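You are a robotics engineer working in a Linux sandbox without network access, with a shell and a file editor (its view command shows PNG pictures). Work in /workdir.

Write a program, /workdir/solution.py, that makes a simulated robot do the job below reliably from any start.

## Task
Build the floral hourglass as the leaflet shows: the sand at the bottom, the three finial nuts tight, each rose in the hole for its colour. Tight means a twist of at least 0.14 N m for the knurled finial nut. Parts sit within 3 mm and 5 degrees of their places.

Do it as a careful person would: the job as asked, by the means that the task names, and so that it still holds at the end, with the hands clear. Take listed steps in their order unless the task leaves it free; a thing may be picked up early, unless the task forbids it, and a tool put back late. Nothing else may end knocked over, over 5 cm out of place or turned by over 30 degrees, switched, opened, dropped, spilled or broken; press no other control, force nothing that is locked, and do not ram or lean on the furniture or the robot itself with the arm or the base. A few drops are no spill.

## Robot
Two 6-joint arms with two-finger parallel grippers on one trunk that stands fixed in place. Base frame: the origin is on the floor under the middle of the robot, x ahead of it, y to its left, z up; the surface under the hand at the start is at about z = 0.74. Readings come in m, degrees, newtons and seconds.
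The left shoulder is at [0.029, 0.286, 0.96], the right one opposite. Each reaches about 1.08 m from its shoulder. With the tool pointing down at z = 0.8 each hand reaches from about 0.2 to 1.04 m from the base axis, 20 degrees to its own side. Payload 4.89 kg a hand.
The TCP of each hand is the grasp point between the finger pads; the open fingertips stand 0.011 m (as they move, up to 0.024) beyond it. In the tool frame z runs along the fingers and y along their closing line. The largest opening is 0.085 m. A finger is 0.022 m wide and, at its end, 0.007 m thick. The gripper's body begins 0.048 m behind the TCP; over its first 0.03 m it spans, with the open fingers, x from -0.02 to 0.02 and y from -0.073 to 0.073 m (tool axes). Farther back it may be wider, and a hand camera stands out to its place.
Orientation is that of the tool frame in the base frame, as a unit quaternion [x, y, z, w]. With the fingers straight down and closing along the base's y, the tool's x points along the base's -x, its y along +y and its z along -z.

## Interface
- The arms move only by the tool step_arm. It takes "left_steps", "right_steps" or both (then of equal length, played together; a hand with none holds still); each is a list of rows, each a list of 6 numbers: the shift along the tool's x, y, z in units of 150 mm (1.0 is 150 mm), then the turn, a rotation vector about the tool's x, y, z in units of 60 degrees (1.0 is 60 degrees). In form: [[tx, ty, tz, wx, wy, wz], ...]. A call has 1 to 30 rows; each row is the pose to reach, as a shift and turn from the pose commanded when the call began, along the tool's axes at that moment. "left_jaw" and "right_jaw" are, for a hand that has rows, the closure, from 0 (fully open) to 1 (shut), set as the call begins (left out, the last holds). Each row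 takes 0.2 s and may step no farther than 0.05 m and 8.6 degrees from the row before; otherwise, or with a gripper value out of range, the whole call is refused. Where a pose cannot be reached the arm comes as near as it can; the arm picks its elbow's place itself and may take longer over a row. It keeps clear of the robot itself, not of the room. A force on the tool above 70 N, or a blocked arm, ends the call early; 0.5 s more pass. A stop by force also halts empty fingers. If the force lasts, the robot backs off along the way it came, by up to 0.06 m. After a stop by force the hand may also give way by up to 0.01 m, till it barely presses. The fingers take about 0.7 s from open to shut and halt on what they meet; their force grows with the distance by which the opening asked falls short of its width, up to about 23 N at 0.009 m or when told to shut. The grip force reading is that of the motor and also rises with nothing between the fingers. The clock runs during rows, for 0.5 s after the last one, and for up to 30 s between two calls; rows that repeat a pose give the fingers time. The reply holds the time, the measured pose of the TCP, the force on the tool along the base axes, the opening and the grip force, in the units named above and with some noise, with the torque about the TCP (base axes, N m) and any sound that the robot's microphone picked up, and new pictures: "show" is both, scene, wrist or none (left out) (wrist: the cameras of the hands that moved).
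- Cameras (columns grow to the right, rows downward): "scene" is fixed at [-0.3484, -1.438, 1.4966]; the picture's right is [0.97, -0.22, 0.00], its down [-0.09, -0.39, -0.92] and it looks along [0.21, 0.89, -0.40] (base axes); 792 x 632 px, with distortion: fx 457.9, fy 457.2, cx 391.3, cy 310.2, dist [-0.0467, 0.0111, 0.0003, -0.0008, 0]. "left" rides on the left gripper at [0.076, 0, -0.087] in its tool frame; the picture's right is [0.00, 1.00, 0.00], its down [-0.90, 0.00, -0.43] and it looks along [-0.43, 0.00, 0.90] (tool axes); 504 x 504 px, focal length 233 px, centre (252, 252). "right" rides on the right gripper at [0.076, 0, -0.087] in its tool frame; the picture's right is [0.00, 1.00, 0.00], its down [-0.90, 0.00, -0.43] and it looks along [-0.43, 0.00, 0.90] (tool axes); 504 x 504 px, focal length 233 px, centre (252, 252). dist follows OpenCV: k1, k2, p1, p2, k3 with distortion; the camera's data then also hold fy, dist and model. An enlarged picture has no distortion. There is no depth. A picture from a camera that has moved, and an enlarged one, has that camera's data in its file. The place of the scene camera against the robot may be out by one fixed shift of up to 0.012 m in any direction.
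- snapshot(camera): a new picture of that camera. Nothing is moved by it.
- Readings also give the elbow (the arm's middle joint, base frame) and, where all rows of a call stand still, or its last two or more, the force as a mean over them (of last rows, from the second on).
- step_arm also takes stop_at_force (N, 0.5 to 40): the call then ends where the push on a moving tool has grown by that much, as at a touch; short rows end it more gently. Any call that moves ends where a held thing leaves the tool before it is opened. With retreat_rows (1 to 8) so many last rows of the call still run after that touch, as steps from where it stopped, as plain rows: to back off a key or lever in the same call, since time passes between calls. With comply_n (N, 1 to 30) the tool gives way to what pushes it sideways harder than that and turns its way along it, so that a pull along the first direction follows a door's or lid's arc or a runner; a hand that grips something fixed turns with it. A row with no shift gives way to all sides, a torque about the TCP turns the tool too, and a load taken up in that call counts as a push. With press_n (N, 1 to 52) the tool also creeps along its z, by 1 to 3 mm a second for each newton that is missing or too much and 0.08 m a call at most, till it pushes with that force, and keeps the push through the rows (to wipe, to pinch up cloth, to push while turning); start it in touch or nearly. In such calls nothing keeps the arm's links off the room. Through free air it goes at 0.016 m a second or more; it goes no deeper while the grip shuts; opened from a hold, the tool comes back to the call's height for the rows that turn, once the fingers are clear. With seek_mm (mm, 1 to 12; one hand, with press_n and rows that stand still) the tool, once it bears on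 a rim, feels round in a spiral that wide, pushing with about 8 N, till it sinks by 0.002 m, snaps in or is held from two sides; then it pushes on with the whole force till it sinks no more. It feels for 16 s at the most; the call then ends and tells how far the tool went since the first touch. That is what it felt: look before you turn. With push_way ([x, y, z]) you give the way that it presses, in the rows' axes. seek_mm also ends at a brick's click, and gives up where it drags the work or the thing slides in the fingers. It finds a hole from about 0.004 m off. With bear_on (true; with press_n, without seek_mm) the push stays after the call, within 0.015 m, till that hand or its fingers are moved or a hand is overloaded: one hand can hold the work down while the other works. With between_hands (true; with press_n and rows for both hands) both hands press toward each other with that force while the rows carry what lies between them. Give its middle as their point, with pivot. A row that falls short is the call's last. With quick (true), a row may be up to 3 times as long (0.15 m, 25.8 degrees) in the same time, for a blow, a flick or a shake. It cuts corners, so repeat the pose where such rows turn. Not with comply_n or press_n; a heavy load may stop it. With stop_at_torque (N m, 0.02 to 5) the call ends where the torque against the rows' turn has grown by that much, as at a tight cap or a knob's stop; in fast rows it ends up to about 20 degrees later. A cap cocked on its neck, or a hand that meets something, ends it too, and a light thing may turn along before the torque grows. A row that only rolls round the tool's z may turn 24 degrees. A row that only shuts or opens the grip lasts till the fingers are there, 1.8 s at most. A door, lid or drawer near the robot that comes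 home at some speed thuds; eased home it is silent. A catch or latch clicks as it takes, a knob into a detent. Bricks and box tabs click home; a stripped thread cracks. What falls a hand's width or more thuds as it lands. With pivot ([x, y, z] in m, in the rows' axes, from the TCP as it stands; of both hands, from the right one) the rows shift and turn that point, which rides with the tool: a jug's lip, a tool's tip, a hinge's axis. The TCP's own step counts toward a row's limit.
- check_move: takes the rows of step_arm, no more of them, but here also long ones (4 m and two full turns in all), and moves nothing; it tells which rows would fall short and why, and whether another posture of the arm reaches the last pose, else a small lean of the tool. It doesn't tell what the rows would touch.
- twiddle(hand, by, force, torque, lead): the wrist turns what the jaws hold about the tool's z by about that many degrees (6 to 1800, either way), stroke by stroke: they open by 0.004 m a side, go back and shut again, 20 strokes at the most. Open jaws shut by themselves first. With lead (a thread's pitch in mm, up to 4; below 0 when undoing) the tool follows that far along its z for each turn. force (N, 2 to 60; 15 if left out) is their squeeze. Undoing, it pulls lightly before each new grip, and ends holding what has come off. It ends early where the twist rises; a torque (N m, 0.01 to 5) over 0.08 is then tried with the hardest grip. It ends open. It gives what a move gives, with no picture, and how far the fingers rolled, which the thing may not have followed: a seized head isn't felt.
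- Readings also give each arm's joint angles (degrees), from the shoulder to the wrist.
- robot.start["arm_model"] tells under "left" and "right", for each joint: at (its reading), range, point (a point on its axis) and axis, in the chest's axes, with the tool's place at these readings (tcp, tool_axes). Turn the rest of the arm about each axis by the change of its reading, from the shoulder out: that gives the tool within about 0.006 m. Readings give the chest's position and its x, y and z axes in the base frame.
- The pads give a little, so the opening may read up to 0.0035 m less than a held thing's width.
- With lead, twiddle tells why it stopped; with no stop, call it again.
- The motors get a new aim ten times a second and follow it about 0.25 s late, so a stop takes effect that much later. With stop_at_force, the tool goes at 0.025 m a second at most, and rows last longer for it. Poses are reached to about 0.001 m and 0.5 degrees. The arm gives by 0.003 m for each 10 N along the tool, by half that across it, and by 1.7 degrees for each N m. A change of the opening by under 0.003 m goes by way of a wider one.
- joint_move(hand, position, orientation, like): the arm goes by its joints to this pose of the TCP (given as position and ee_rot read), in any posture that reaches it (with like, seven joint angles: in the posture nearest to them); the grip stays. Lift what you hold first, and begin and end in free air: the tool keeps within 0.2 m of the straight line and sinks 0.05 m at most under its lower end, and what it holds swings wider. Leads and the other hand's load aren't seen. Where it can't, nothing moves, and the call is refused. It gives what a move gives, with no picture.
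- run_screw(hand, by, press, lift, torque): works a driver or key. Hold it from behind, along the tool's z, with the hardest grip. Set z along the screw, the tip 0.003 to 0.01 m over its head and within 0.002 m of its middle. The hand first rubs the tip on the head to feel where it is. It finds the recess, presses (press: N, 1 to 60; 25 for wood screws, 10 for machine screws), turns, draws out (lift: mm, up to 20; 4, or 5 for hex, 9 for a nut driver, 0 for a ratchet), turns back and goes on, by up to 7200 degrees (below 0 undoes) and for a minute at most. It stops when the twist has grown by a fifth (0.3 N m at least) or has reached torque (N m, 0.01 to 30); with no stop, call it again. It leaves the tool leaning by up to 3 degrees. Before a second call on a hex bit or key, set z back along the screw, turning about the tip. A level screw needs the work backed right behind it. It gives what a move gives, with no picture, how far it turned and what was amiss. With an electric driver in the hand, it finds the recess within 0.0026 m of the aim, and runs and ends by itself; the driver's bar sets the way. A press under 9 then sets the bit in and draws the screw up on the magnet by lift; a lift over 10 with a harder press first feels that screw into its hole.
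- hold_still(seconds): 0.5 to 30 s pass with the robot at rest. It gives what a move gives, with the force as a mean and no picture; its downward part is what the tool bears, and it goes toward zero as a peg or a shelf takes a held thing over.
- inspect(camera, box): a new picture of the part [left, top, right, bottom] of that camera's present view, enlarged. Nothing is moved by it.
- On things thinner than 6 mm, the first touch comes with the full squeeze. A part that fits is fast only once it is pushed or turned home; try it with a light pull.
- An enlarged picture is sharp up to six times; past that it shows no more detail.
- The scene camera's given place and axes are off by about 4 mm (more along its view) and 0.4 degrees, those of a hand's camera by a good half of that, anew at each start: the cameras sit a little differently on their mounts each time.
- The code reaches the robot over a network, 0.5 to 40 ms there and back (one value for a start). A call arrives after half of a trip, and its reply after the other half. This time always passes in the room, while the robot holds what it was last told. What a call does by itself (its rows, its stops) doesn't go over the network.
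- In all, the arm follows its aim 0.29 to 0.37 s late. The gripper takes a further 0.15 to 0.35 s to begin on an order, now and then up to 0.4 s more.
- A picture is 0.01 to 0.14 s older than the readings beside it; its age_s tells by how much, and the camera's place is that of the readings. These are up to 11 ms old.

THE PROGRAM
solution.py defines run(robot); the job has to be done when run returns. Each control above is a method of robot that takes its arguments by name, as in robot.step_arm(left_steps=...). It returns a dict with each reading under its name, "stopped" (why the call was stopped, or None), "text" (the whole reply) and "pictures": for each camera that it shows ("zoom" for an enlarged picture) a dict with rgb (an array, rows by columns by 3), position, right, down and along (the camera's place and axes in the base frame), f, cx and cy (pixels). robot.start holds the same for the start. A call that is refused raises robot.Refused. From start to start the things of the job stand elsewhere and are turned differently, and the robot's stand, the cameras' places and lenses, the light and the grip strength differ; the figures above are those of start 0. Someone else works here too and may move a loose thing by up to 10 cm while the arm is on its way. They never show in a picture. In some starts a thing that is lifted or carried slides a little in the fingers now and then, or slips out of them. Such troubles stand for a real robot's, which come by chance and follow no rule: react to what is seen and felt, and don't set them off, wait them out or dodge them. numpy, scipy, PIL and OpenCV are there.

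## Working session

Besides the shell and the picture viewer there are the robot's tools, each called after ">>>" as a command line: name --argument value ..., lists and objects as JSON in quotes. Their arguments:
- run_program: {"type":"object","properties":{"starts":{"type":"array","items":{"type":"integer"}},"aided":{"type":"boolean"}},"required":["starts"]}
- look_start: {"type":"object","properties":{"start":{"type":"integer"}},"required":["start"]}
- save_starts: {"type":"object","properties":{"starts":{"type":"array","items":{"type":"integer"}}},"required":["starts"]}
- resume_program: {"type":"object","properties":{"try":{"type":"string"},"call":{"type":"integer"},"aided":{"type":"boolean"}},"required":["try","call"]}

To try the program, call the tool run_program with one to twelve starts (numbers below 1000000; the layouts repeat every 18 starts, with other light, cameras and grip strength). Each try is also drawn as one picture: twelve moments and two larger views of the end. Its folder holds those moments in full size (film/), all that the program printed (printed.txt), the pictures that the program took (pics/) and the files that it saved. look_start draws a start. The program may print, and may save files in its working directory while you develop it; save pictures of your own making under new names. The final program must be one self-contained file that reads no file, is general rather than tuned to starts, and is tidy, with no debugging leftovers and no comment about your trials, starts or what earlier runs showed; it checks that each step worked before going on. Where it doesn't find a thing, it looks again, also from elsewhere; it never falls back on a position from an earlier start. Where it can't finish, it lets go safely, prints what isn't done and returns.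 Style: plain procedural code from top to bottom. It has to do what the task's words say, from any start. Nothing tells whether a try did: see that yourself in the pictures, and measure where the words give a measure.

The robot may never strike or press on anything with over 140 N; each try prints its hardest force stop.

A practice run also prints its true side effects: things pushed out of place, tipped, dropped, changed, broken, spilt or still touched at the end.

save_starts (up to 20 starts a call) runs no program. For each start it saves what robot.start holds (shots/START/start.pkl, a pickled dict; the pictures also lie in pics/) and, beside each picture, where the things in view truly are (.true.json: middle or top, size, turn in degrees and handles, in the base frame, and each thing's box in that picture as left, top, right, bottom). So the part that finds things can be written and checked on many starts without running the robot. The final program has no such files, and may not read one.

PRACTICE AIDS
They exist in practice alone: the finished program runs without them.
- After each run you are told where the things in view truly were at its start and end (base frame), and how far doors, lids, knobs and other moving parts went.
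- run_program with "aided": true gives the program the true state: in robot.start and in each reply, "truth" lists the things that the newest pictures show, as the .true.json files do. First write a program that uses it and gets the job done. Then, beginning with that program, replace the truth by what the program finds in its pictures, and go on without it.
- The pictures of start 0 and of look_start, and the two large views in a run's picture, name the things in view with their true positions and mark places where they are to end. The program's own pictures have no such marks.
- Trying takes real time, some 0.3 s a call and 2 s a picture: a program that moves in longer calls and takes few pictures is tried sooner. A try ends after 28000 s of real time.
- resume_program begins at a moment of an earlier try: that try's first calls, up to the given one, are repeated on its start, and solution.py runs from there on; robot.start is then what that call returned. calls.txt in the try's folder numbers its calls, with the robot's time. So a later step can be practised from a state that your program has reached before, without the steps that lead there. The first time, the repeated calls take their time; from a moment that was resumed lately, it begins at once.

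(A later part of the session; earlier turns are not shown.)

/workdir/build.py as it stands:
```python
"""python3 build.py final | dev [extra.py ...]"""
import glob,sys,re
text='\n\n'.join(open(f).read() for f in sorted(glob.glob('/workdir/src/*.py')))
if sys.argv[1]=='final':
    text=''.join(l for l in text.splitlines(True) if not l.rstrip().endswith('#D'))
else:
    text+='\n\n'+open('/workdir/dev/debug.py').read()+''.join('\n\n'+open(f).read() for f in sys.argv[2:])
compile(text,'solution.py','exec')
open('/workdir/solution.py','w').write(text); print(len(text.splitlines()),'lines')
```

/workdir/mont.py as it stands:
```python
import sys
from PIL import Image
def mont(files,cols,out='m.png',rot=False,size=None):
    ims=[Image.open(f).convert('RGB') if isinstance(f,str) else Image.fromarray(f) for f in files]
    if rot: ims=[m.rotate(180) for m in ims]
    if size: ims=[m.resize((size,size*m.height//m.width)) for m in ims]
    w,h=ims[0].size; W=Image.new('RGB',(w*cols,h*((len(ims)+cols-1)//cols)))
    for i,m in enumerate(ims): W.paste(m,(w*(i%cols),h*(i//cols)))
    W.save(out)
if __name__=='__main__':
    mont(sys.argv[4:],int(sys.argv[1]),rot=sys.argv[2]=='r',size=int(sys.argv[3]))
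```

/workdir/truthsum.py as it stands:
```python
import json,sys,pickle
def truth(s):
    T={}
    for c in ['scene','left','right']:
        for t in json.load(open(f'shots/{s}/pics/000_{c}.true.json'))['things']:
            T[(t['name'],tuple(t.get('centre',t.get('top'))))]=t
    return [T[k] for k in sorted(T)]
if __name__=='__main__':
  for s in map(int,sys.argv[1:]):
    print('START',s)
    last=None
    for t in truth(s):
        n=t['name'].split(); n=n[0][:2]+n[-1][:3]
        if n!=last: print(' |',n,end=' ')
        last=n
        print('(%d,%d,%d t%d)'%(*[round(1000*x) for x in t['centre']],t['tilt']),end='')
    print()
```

```bash
cd /workdir && cat src/50* src/60* src/70*; cat dev/debug.py dev/x_part.py
```

```text
# ---------------------------------------------------------------- the robot's body and free room

def fingertip(gap):
    """How far the fingertips stand beyond the TCP at that opening."""
    return np.sqrt(60 ** 2 - (gap / 2 - 5) ** 2) - 36


@functools.lru_cache
def gripper_boxes(gap):
    """Low and high corners of boxes round the gripper, in the tool frame; fingers and palm come first."""
    g, tip = gap / 2, fingertip(gap)
    knuckle = 63 + 0.3 * g
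    halves = [(11, g, g + 7, tip - 7, tip), (11, g, g + 13, tip - 38, tip - 7), (14, g, g + 30, tip - 50, tip - 38),
              (18, g, knuckle - 6, -48, tip - 50), (21, 0, knuckle, -92, -48)]
    boxes = [(-x, min(s * y0, s * y1), z0, x, max(s * y0, s * y1), z1) for x, y0, y1, z0, z1 in halves for s in (1, -1)]
    boxes += [(-41, -41, -150, 41, 41, -82), (-58, -21, -124, -29, 21, -80),
              (59, -26, -130, 102, 26, -78), (30, -22, -130, 63, 22, -108)]
    boxes = np.array(boxes, float)
    return boxes[:, :3], boxes[:, 3:]


def load_boxes(held):
    """Low and high corners of boxes round the slices of a held part."""
    place, radius = np.array(body(held["kind"])).T
    at = np.linspace(place[0], place[-1], 7)
    profile = zip(at, ndimage.maximum_filter1d(np.interp(np.linspace(at[0], at[-1], 25), place, radius), 5)[::4])
    points = rings(list(profile), held["centre"], axis_of(held), 24).reshape(7, 24, 3)
    slices = np.hstack([points[:-1], points[1:]])
    return slices.min(1), slices.max(1)


def posture(hand, position, axes, slack=0):
    """The wrist's roll angle and spheres along the arm for a tool pose, or None if it is out of easy reach."""
    shoulder = world["shoulder"][hand]
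    offset = -WRIST_OFFSET * np.sign(shoulder[1])
    wrist = position - WRIST_TO_TCP * axes[:, 2]
    out = length((wrist - shoulder)[:2])
    if out < 1.4 * WRIST_OFFSET - slack:
        return None
    ahead = heading(bearing(wrist - shoulder) - np.degrees(np.arcsin(offset / out)))
    aside = vec(-ahead[1], ahead[0], 0)
    link = cross(axes[:, 2], aside)
    if length(link) < 0.45 - slack / 200:
        return None
    link = unit(link)
    knuckle = wrist - WRIST_LINK * link
    forearm_end = knuckle - offset * aside
    span = forearm_end - shoulder
    if not 190 - slack < length(span) < UPPER_ARM + FOREARM - 18 + slack or span @ ahead < 40 - slack:
        return None
    rise = np.arccos((UPPER_ARM ** 2 + span @ span - FOREARM ** 2) / (2 * UPPER_ARM * length(span)))
    elbow = shoulder + UPPER_ARM * turn_by(-rise * aside) @ unit(span)
    roll = np.degrees(np.arctan2(link @ axes[:, 1], -link @ axes[:, 0]))
    centres = np.vstack([wrist + np.outer([70, 30, -20], axes[:, 2]), np.linspace(wrist, knuckle - 15 * link, 3)[1:],
                         np.linspace(knuckle, forearm_end, 3)[1:], np.linspace(forearm_end, elbow, 8)[1:]])
    if min(centres[:, 1].min() - SIDE_LIMITS[0], SIDE_LIMITS[1] - centres[:, 1].max()) < ARM_RADIUS - slack:
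        return None
    return roll, spheres(centres, ARM_RADIUS)


def spheres(centres, radius):
    return np.column_stack([centres, np.broadcast_to(radius, len(centres))])


def arm_spheres(hand, position, axes, berth):
    """Spheres round an arm and its gripper, with the berth the other arm should give them."""
    local = vec([0, 45, -5], [0, -45, -5], [0, 45, -60], [0, -45, -60], [-20, 0, -110], [70, 0, -105], [0, 0, -40])
    arm = posture(hand, position, axes, slack=12)
    found = [spheres(position + local @ axes.T, 40)] + ([arm[1]] if arm else [])
    return np.vstack(found) + vec(0, 0, 0, berth)


def distance_to_boxes(low, high, local, radii, most=30):
    """The least distance, up to `most`, between some boxes and some spheres (their centres as three rows)."""
    near = np.maximum(low.min(0)[:, None] - local, local - high.max(0)[:, None]).max(0) - radii < most
    local, radii = np.float32(local[:, near]), radii[near]
    middle, half = np.float32([high + low, high - low]).transpose(0, 2, 1)[..., None] / 2
    outside = [np.abs(local[k] - middle[k]) - half[k] for k in range(3)]
    inside = np.minimum(np.maximum(np.maximum(outside[0], outside[1]), outside[2]), 0)
    distance = np.sqrt(sum(np.maximum(each, 0) ** 2 for each in outside)) + inside
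    return (distance.min(0) - radii).min(initial=most)


def clearance(hand, position, axes, gap, cloud, load=None, slack=0):
    """The least distance (30 at most) from gripper, load and arm to a cloud of spheres and to the ground.

    The ground is known so well that it counts as 3 mm farther off. There is no room near a pose where the arm
    has fallen short.
    """
    arm = posture(hand, position, axes, slack)
    if arm is None or abs(arm[0]) > ROLL_LIMIT + slack:
        return -99.0
    if any(length(position - p) < 35 and np.trace(axes.T @ r) > 2.75 for p, r in world["dead_ends"][hand]):
        return -99.0
    low, high = gripper_boxes(gap)
    if load is not None:
        low, high = np.vstack([low, load[0]]), np.vstack([high, load[1]])
    corners = position + (low[:, None] + CUBE * (high - low)[:, None]).reshape(-1, 3) @ axes.T
    if corners[:, 1].max() > SIDE_LIMITS[1] + 5 + slack:
        return -99.0
    lowest = arm[1][:, 2].min() - ARM_RADIUS
    least = min(30, (corners[:, 2] - ground(corners)).min() + 3, lowest - world["base"][2])
    least = distance_to_boxes(low, high, axes.T @ (cloud.T[:3] - position[:, None]), cloud[:, 3], least)
    tall = cloud[cloud[:, 2] + cloud[:, 3] > lowest - least]
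    return (cdist(arm[1][:, :3], tall[:, :3]).min(0) - tall[:, 3] - ARM_RADIUS).min(initial=least)


def obstacles(hand, without=None, other_arm=None):
    """Spheres over all that a hand must keep clear of; the other arm is at its post unless it is given."""
    things = [part_spheres(part) for part in world["parts"] + fitted() if part is not without]
    if other_arm is None:
        other_arm = arm_spheres(other(hand), *watch_post(other(hand)), 25)
    return np.asfortranarray(np.vstack(things + [world["fixed"], base_spheres(), other_arm]))


def in_sight(eye, point, cloud, width):
    """Whether a beam of that width gets from the eye to near the point."""
    way = unit(eye - point)
    along = (cloud[:, :3] - point) @ way
    aside = length(cloud[:, :3] - point - np.outer(along, way)) - cloud[:, 3]
    return not ((along > 30) & (along < length(eye - point)) & (aside < width / 2)).any()
# ---------------------------------------------------------------- moving and looking

def call(control, **arguments):
    """Use one of the robot's controls and keep its readings."""
    world["reply"] = getattr(world["robot"], control)(**arguments)
    trace(control, arguments)  #D
    return world["reply"]


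def pose(hand):
    return tool_pose(world["reply"], hand)


def ordered(hand):
    """The pose that a hand was last sent to, from which the rows of its next call count."""
    return world["orders"][hand][:2]


def take_reading(hand):
    """Reckon a hand's ordered pose from its reading, after a call that ended of its own accord."""
    world["orders"][hand] = *pose(hand), 1


def opening(hand):
    return 1000 * world["reply"][hand + "_finger_gap"]


def wrist_roll(hand):
    """The angle of the last joint, counted about the tool's z."""
    return world["reply"][hand + "_joint angles"][-1] * (-1 if hand == "left" else 1)


def other(hand):
    return HANDS[1 - HANDS.index(hand)]


def tool_axes(side, lean=0):
    """Fingers down with the camera toward the bearing `side`; the wrist then leans that way."""
    return turn(UP, side) @ turn(EY, lean) @ np.diag([1.0, -1, -1])


def between(hand, start, end, step=47.0, step_angle=8.2):
    """Poses from one pose to another, with the wrist rolling the way that stays within its range."""
    tilt = cv2.Rodrigues(swing(start[1][:, 2], end[1][:, 2]))[0][:, 0]
    rest = (turn_by(tilt) @ start[1]).T @ end[1]
    roll = bearing(rest[:, 0])
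    first, last = posture(hand, *start, 12), posture(hand, *end, 12)
    if first and last:
        roll += 360 * round((last[0] - first[0] - roll) / 360)
    count = int(max(length(end[0] - start[0]) / step, np.hypot(np.degrees(length(tilt)), roll) / step_angle)) + 1
    return [(start[0] + t * (end[0] - start[0]), turn_by(t * tilt) @ start[1] @ turn(UP, t * roll))
            for t in np.arange(1, count + 1) / count]


def play(paths, rest=2, gaps=None, **options):
    """Run each hand along its list of poses and let it come to rest; True unless the robot stopped it."""
    count = max(len(path) for path in paths.values()) + rest
    origin = {hand: ordered(hand) for hand in paths}
    for hand, gap in (gaps or {}).items():
        options[hand + "_jaw"] = float(np.clip(1 - gap / OPEN, 0, 1))
    for first in range(0, count, 30):
        for hand, path in paths.items():
            position, axes = origin[hand]
            poses = (path + [path[-1]] * (count - len(path)))[first:first + 30]
            options[hand + "_steps"] = [
                np.r_[(p - position) @ axes / 150, np.degrees(Rotation.from_matrix(axes.T @ r).as_rotvec()) / 60].tolist()
                for p, r in poses]
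            origin[hand] = poses[-1]
        reply = call("step_arm", **options)
        fell_short = "out of reach" in reply["text"]
        stopped = reply["stopped"] or fell_short
        if stopped:
            break
    for hand, (position, axes) in origin.items():
        error, readings = pose(hand)[0] - position, world["orders"][hand][2]
        log("      e", error, readings)  #D
        if stopped or length(error) > 6 or max(map(angle, pose(hand)[1].T, axes.T)) > (1.5 if rest else 6):
            take_reading(hand)
        elif rest and length(position - ordered(hand)[0]) + len(paths[hand]) > 1.9:
            world["orders"][hand] = position + error / (readings + 1), axes, min(readings + 1, 4)
        else:
            world["orders"][hand] = position, axes, readings
        if fell_short and len(paths) == 1:
            world["dead_ends"][hand].append(pose(hand))
            raise RuntimeError("the %s arm does not get there" % hand)
    return not stopped


def move(hand, position, axes=None, step=47.0, gap=None, **options):
    """Go straight to a pose."""
    start = ordered(hand)
    path = between(hand, start, (position, start[1] if axes is None else axes), step)
    return play({hand: path}, gaps=None if gap is None else {hand: gap}, **options)


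def shift(hand, by, **options):
    return move(hand, ordered(hand)[0] + by, **options)


def set_gap(hand, gap):
    shift(hand, np.zeros(3), gap=gap, rest=0)


def settle(hand, position, axes, within=0.7):
    """The tool stops a little differently each time: come down onto a pose until it reads close to it."""
    move(hand, position, axes, step=14, rest=1)
    for _ in range(4):
        if length((pose(hand)[0] - position)[:2]) < within:
            break
        play({hand: [(position + 10 * UP, axes)] * 2 + [(position, axes)]}, rest=1)


def picture(hand, box=None):
    """A view from a hand's camera, whole or of a part enlarged."""
    robot = world["robot"]
    if box is None:
        taken = robot.snapshot(camera=hand)["pictures"][hand]
    else:
        taken = robot.inspect(camera=hand, box=[int(x) for x in box])["pictures"]["zoom"]
    return make_view(taken, hand, world["reply"])


def close_up(hand, point, size):
    """An enlarged view that shows `size` mm round a point."""
    position, axes = pose(hand)
    x, y, depth = CAMERA_AXES @ ((point - position) @ axes - CAMERA_AT)
    scale = FOCAL / max(depth, 1)
    half = np.clip(round(scale * size / 2), 42, 252)
    u, v = np.clip(np.round(252 + scale * vec(x, y)), half, 504 - half)
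    return picture(hand, [u - half, v - half, u + half, v + half])


def viewpoint(target, side, distance, slant, lean=0):
    """The tool pose that puts the camera at a distance from the target, `slant` from straight above it."""
    axes = tool_axes(side, lean)
    eye = target + distance * turn(UP, side) @ turn(EY, slant) @ UP
    return eye - axes @ CAMERA_AT, axes


def roll(hand, degrees, **options):
    """Turn the tool about its own axis only."""
    position, axes = ordered(hand)
    count = int(abs(degrees) / 23.5) + 1
    return play({hand: [(position, axes @ turn(UP, degrees * (k + 1) / count)) for k in range(count)]}, **options)


def within_reach(hand, position, axes):
    """The pose, drawn level toward the shoulder as far as the arm needs."""
    back = unit((world["shoulder"][hand] - position) * vec(1, 1, 0))
    for by in range(0, 400, 10):
        if posture(hand, position + by * back, axes):
            return position + by * back, axes
    return position, axes


def travel(hand, position, axes, held=None, gap=None):
    """Take a hand, with what it holds, round all obstacles to a pose; the fingers move once it is in the clear."""
    cloud = obstacles(hand, other_arm=arm_spheres(other(hand), *ordered(other(hand)), 5))
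    stops = plan_route(hand, (position, axes), cloud, round(max(opening(hand), gap or 0)), held and load_boxes(held))
    legs = [between(hand, a, b) + [b] if length(a[0] - b[0]) > 0.1 or not np.allclose(a[1], b[1]) else []
            for a, b in zip([ordered(hand)] + stops, stops)]
    climbs_first = gap is not None and gap > opening(hand) + 3 and legs[0]
    if climbs_first and not play({hand: legs.pop(0)[:-1]}, rest=0) \
            or not play({hand: sum(legs, []) or stops[-1:]}, rest=1, gaps=gap and {hand: gap}):
        raise RuntimeError("the %s arm was stopped on its way: %s" % (hand, world["reply"]["stopped"]))


def park(hand):
    post = watch_post(hand)
    if length(pose(hand)[0] - post[0]) > 8:
        travel(hand, *post, gap=OPEN)


def make_way(hand):
    """Send the other hand to its post, and this one first if it is in the way."""
    try:
        park(other(hand))
    except RuntimeError:
        park(hand)
        park(other(hand))


def lower(hand, position, axes, touch_heights, force):
    """Feel straight down to a pose, slowly where a touch is likely; True if nothing was met."""
    path, height = [], ordered(hand)[0][2] - position[2]
    while height > 0 or not path:
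        height = max(height - (1.5 if min(abs(height - 2 - h) for h in touch_heights) < 5.5 else 5), 0)
        path.append((position + height * UP, axes))
    return play({hand: path}, stop_at_force=force)


def push_felt(hand):
    """The mean force on a tool at rest."""
    return np.array(call("hold_still", seconds=0.5)[hand + "_mean force"])


def move_both(poses):
    """Take both hands to poses high over the table."""
    if not play({hand: between(hand, ordered(hand), within_reach(hand, *to)) for hand, to in zip(HANDS, poses)}):
        raise RuntimeError("an arm met something high over the table")
# ---------------------------------------------------------------- taking stock

def begin(robot):
    start = robot.start
    chest = np.array(start["chest position"])
    world.clear()
    world.update(robot=robot, reply=start, seats=leaflet(), parts=[], fixed=np.zeros((0, 4)), work_side=0,
                 searches=0, lost=False, orders={}, shoulder={}, mount={}, cast={}, dead_ends={})
    for hand in HANDS:
        world["shoulder"][hand] = 1000 * (chest + start["arm_model"][hand]["point"][0])
        world["mount"][hand], world["cast"][hand], world["dead_ends"][hand] = np.zeros(10), vec(5, 0, 0.2), []
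        take_reading(hand)


def find_base():
    """Look down from high up, from one place after another, until the base is seen."""
    views = []
    for x, y in ((620, 0), (450, 0), (760, 0), (620, 180), (620, -180)):
        move_both([(vec(x, y + side * 220, TABLE_Z + 400), tool_axes(180, 10)) for side in (1, -1)])
        views += [picture(hand) for hand in HANDS]
        if spot_base(views):
            return
    raise RuntimeError("the marble base is not to be seen")


def scan_table(middle):
    """Views of the whole work area from a grid of places above it."""
    views = []
    for row, x in enumerate((-170, -60, 50)):
        for y in (-170, 0, 170)[::1 - 2 * (row % 2)]:
            move_both([viewpoint(middle + vec(x, y + side * 255, 0), 180, 410, 0, 4 * row)
                       for side in (1, -1)])
            views += [picture(hand, SURVEY_BOX) for hand in HANDS]
    return views


def scan_surroundings():
    """For each hand, three views from places close together of what stands behind and beside the board."""
    triples = {hand: [] for hand in HANDS}
    for x, y in ((-20, 30), (-20, -30), (-80, -30)):
        move_both([viewpoint(world["base"] + vec(x, y + side * 270, 0), 180, 410, 0, 28) for side in (1, -1)])
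        for hand in HANDS:
            triples[hand].append(picture(hand))
    return list(triples.values())


def watch_post(hand):
    """Where an idle hand waits: on its own side with all three rods in view, farther off for work on that side."""
    sign = 1 if hand == "left" else -1
    farther = [(120, 520), (105, 500), (110, 470)] if sign * world["work_side"] > 60 else []
    for side, distance in farther + [(120, 420)]:
        post = viewpoint(world["base"] + 80 * UP, sign * side, distance, 65, 36)
        if posture(hand, *post):
            break
    return post


def scan_base():
    """Near views of the base from many sides, by each hand in turn."""
    views = []
    for hand, sign in zip(HANDS, (1, -1)):
        middle = world["base"] + 40 * UP
        over = viewpoint(middle, 180 + sign * 100, 250, 18)
        move_both([over if h == hand else watch_post(h) for h in HANDS])
        for k in range(3):
            if k:
                roll(hand, sign * 115)
            views.append(close_up(hand, middle, 220))
        move(hand, *viewpoint(middle, sign * 100, 280, 45, 30))
        views.append(close_up(hand, middle, 220))
        move(hand, *watch_post(hand))
        views.append(close_up(hand, middle, 220))
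    return views


def survey():
    """Find the base, the cameras' errors, the parts and what stands round them."""
    find_base()
    views, triples = scan_table(world["base"]), scan_surroundings()
    spot_base(views)
    measure_cast(views)
    if not any(fit_base(scan_base(), cameras_too=True) > 0.6 for _ in range(2)):
        raise RuntimeError("the base's rods and holes are not to be made out")
    world.update(site=world["base"], site_axes=world["base_axes"])
    for view in views + sum(triples, []):
        aim(view)
    find_board(views)
    take_stock(spot_parts(views, COUNTS, *WORK_AREA))
    world["fixed"] = np.vstack([find_surroundings(triples), board_spheres()])
    dump("survey")  #D


def search():
    """Look over the whole table again, from other places, for the base and all the parts that are still loose."""
    log("SEARCH")  #D
    world.update(searches=world["searches"] + 1, lost=False)
    for hand in HANDS:
        make_way(hand)
    views = scan_table(world["site"] + 40 * heading(137.5 * world["searches"]) - vec(0, 30, 0))
    if not follow_base(views) and spot_base(views):
        fit_base(views)
    world["parts"] = [part for part in world["parts"] if part["kind"] not in JOB_KINDS]
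    take_stock(spot_parts(views, [kind for kind in JOB_KINDS if still_to_fit(kind)], *WORK_AREA))


def still_to_fit(kind):
    return sum(seat["kind"] == kind and not seat["done"] for seat in world["seats"])


def near_views(hand, point, size, without=None):
    """Two near views of a point, from places well apart."""
    cloud = obstacles(hand, without)
    best = (-np.inf, None)
    for lean, distance, side in itertools.product((0, 18, 36), (190, 235, 290, 360), (180, 120, 240)):
        cost = distance / 8 + lean / 4 + abs(side - 180) / 8
        if 40 - cost <= best[0]:
            continue
        axes, posts = tool_axes(side, lean), []
        for way in unit(vec([-0.15, 0.4, 1], [-0.15, -0.4, 1], [-0.4, 0, 1], [0.12, 0, 1])):
            position = point - axes @ (CAMERA_AT + distance * way)
            if clearance(hand, position, axes, OPEN, cloud) >= 20:
                posts.append((position, way, in_sight(position + axes @ CAMERA_AT, point, cloud, size / 3)))
        for a, b in itertools.combinations(posts, 2):
            merit = min(angle(a[1], b[1]), 40) - cost - 25 * (2 - a[2] - b[2])
            if merit > best[0]:
                best = merit, [a[0], b[0]], axes
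    if best[1] is None:
        raise RuntimeError("there is no place to look from")
    views = []
    for position in sorted(best[1], key=lambda position: length(position - pose(hand)[0])):
        travel(hand, position, best[2], gap=OPEN)
        views.append(close_up(hand, point, size))
    return views
import pickle, time
np.set_printoptions(precision=1, suppress=True, linewidth=250)
_log = open('log.txt', 'w')
_views = open('views.pkl', 'wb')
_n = {'view': 0, 'call': 0}
def log(*a):
    if a[0] == 'SETBACK': _n['set'] = _n.get('set', 0) + 1
    if a[0] == 'STEP': _n['set'] = 4; a += ('rss', __import__('resource').getrusage(0).ru_maxrss // 1024)
    t = world['reply']['clock'] if 'reply' in world else 0
    print('%6.1f' % t, *[round(float(x), 2) if isinstance(x, (float, np.floating)) else x for x in a], file=_log, flush=True)
def trace(control, a):
    r = world['reply']; _n['call'] += 1
    if r['clock'] > CAP or _n.get('set', 0) > 9: raise TimeoutError('cap')
    for h in HANDS:
        if h + '_steps' in a or a.get('hand') == h:
            log('      .', _n['call'], h[0], len(a.get(h + '_steps', [])), {k: (round(v, 2) if isinstance(v, float) else v) for k, v in a.items() if 'steps' not in k and k != 'push_way'}, pose(h)[0], 'F', r[h + '_wrist_force'], 'Tz', r[h + '_wrist_torque'][2], 'gap', opening(h), 'j7', r[h + '_joint angles'][-1], r['stopped'] or '',
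                *[(k, v) for k, v in r.items() if not k.startswith(('left', 'right', 'chest', 'clock', 'text', 'pictures', 'truth', 'stopped'))])
_make_view = make_view
def make_view(picture, hand, reply):
    v = _make_view(picture, hand, reply)
    _n['view'] += 1; _n['call'] += 1; v['id'] = _n['view']
    pic = dict(picture); pic['rgb'] = cv2.imencode('.png', np.asarray(picture['rgb']))[1]
    pickle.dump(('view', v['id'], pic, hand, {k: x for k, x in reply.items() if k.startswith(('left', 'right', 'clock'))}), _views); _views.flush()
    log('      v', v['id'], hand[0])
    return v
def dump(tag):
    pickle.dump(('world', tag, {k: v for k, v in world.items() if k not in ('robot', 'reply', 'views')}, {k: x for k, x in world['reply'].items() if k.startswith(('left', 'right', 'clock'))}), _views); _views.flush()
def desc(p): return '%s(%.1f,%.1f,%.1f t%.0f/%.0f s%.2f)'%(p['kind'],*p['centre'],angle(axis_of(p),UP),bearing(axis_of(p)),p.get('score',0))

def choose(): pass
CAP = 2600
_run = run
def run(robot):
    import traceback
    try: _run(robot)
    except Exception:
        log(traceback.format_exc()); print(traceback.format_exc()[-400:])
    dump('end')
def choose():
    for k, s in enumerate(world["seats"]): s["skip"] = k not in (2, 5, 15, 16, 17, 18)
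```

```bash
cd /workdir && python3 build.py dev && cat dev/mc.py dev/sum.py dev/load.py
```

```text
1995 lines
"""parts at random beside the tall things"""
exec(open('/workdir/dev/load.py').read())
rng=np.random.default_rng(0); res={}
for r in sys.argv[1:]:
    V,W=read_run(r); w=[w for w in W if w[0]=='survey'][0]; world.update(w[1]); world['reply']=w[2]
    for s in world['seats'][:12]: s['done']=True
    world['parts']=[p for p in world['parts'] if p['kind'] not in JOB_KINDS]
    tall=world['fixed'][world['fixed'][:,3]==5]; tree=cKDTree(tall[:,:2])
    for kind,tilt,k in (('pink',65,15),('pink',65,15),('pink',180,15),('sleeve',90,8),('sleeve',0,8),('nut',0,12),('nut',120,12),('bead',0,5)):
        for _ in range(3):
            for _ in range(20000):
                p=make_part(kind,on_site(vec(rng.uniform(-215,215),rng.uniform(-470,470),0)),tilt,rng.uniform(0,360))
                if tree.query(p['centre'][:2])[0]>50: continue
                H=hull_points(p); p['centre']=p['centre']-(H[:,2]-ground(H)).min()*UP; gap=tree.query(H[:,:2])[0].min()
                ray=np.linspace(p['centre'],world['base'],150)[:,:2]
                if 3<gap<20 and tree.query(ray)[0].min()>7: break
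            else: continue
            seat=dict(world['seats'][k]); world['work_side']=0; p['failed']=[]
            t=time.time(); plan=plan_pick(p,[seat]*(k>=12))
            res.setdefault((kind,tilt),[]).append('%.0f:%s'%(gap,'%.1f'%plan['room'] if plan else 'X')+('(%.0fs)'%(time.time()-t))*(time.time()-t>10))
for k,v in res.items(): print(k,*v)
"""one line per step"""
import sys,re
import numpy as np
num=lambda s:[float(x) for x in re.findall(r'-?\d+\.?\d*',re.sub(r'float\d+','',s))]
for r in sys.argv[1:]:
    print('==',r); out=''; F=(0,0)
    for l in open(f'/workdir/runs/{r}/log.txt'):
        w=l.split()
        if len(w)<2: continue
        k=w[1]; rest=l.split(k,1)[1]
        if k=='STEP':
            if out: print(out,'F%.0f@%d'%F if F[0]>5 else '')
            out='%4.0f %s'%(float(w[0]),w[2][:5]); F=(0,0)
        elif not out: continue
        elif k=='.':
            f=num(rest.split(' F ')[1].split(']')[0]); F=max(F,(np.hypot(*f[:2]),int(w[2])))
        elif k=='look': m=re.findall(r't(\d+)/\S+ s(\S+)\)',rest)[1]; out+=' [t%s %s'%(m[0],m[1][1:])
        elif k=='plan': out+=' %s%.0f%s]'%(w[2][0],float(w[3]),'' if 'direct' in l else 'S')
        elif k=='held':
            n=num(rest.split('])]')[0]); n=n[:len(n)//2]; out+=' h'+('(%.0f,%.0f,%.0f|%.0f)'%tuple(n[:4]) if max(map(abs,n[:3]))>2 or n[3]>6 else '')+''.join('%d'%min(9,10*x) for x in n[4:])
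        elif k=='slide': n=num(rest); out+=' .' if w[2]=='True' else ' F%.0f'%n[0]
        elif k=='push': n=num(rest); out+=('(%.0f,%.0f)'%(n[0],n[1]) if np.hypot(n[0],n[1])>1.5 else '')
        elif k=='seated': n=num(rest); out+=' s%d%d'%(10*n[3],10*n[7])
        elif k=='thread': out+=' th%s'%w[2]
        elif k=='stroke': out+='/%.0f'%float(w[2])
        elif k=='twiddle': out+=' tw%.1f:%s%s'%(float(w[2]),w[3][:-2],'!' if 'asked' in l else '' if 'None' in l else '?'+rest[-40:].strip())
        elif k=='follow': n=num(rest); out+=' b%d'%(10*n[3])+('(%g,%g,%.1f)'%tuple(n[:3]) if np.hypot(n[0],n[1])+abs(n[2])*1.8>0.7 else '')
        elif k in('SETBACK','SEARCH','ASIDE','GIVEUP','NO','Traceback'): out+=' '+k[:4]+':'+rest.strip()[-22:]
        if len(out)>420: out=out[:420]
    print(out,'F%.0f@%d'%F,'end',l[:20])
import glob,sys,pickle,time
sys.path.insert(0,'/workdir')
from mont import mont
import numpy as np
np.set_printoptions(precision=2,suppress=True,linewidth=200)
for _f in sorted(glob.glob('/workdir/src/*.py')):
    exec(compile(open(_f).read(),_f,'exec'))
def log(*a): print(*[round(float(x),2) if isinstance(x,(float,np.floating)) else x for x in a])
def reset():
    world['mount']={h:np.zeros(10) for h in HANDS}; world['cast']={h:vec(5,0,.2) for h in HANDS}
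def old_view(h,p):
    M=np.array([p['right'],p['down'],p['along']]); c=np.array([[0,1,0],[-0.9028,0,-0.43],[-0.43,0,0.9028]])
    R=M.T@c; pos=np.array(p['position'])-R@[0.076,0,-0.087]
    o='left' if h=='right' else 'right'
    r={h+'_position':pos,h+'_ee_rot':Rotation.from_matrix(R).as_quat(),h+'_finger_gap':0.085,o+'_position':[0,0,3],o+'_ee_rot':[0,1,0,0],o+'_finger_gap':0.085}
    return make_view(p,h,r)
def read_run(path):
    """views by id (lazily made) and world dumps"""
    V={};W=[]
    f=open(f'/workdir/runs/{path}/views.pkl','rb')
    while True:
        try: x=pickle.load(f)
        except Exception: break
        if x[0]=='view': V[x[1]]=x[2:]
        else: W.append(x[1:])
    return V,W
def mk(V,i):
    pic,h,r=V[i]; pic=dict(pic); pic['rgb']=cv2.imdecode(pic['rgb'],1); v=make_view(pic,h,r); v['id']=i; return v
def draw(v,parts,box=None,scale=1):
    im=cv2.resize(v['rgb'],None,fx=scale,fy=scale,interpolation=cv2.INTER_CUBIC)
    for p in parts:
        for pts,n,c in part_edges(v,p,60):
            for a in (project(v,pts)+.5)*scale-.5:
                x,y=np.int32(a.round()); im[y,x]=(0,255,255)
    return im
def crop(v,p,size=160):
    c=project(v,p['centre']); r=pixels_per_mm(v,p['centre'])*(length(hull_points(p)-p['centre']).max()+5); s=size/2/r
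    g=(np.arange(size)-size/2)/s; im=sample(v['rgb'],np.dstack(np.meshgrid(g,g))+c).copy()
    for pts,n,_ in part_edges(v,p,60):
        for a in (project(v,pts)-c)*s+size/2:
            x,y=np.clip(np.int32(a.round()),0,size-1); im[y,x]=(0,255,255)
    return im
def desc(p): return '%s(%.1f,%.1f,%.1f t%.0f/%.0f s%.2f)'%(p['kind'],*p['centre'],angle(axis_of(p),UP),bearing(axis_of(p)),p.get('score',0))
KIND={'sand glass':'glass','brass top cup':'cup','fluted pillar sleeve':'sleeve','large pearl bead':'bead','marble top plate':'plate','pink silk rose head':'pink','cream silk rose head':'cream','orange silk rose head':'orange','knurled finial nut':'nut'}
from truthsum import truth as _truth
STARTS=(0,1,2,4,5,7,8,9,10,11,13,16)
def setup(s):
    global log
    V,W=read_run(f'011_start{s}'); world.update(pickle.load(open('/workdir/dev/cal.pkl','rb'))[s]); world.update(parts=[],placed=[],fixed=np.zeros((0,4)))
    S=[mk(V,i) for i in range(3,21)]; l=log; log=lambda *a:0; find_board(S); log=l
    T=[(KIND[t['name']],np.array(t['centre'])*1000,t['tilt']) for t in _truth(s)]
    if s==10: T+=[('sleeve',vec(262,281,762),0),('bead',vec(276,238,748),0)]
    return V,S,T
```

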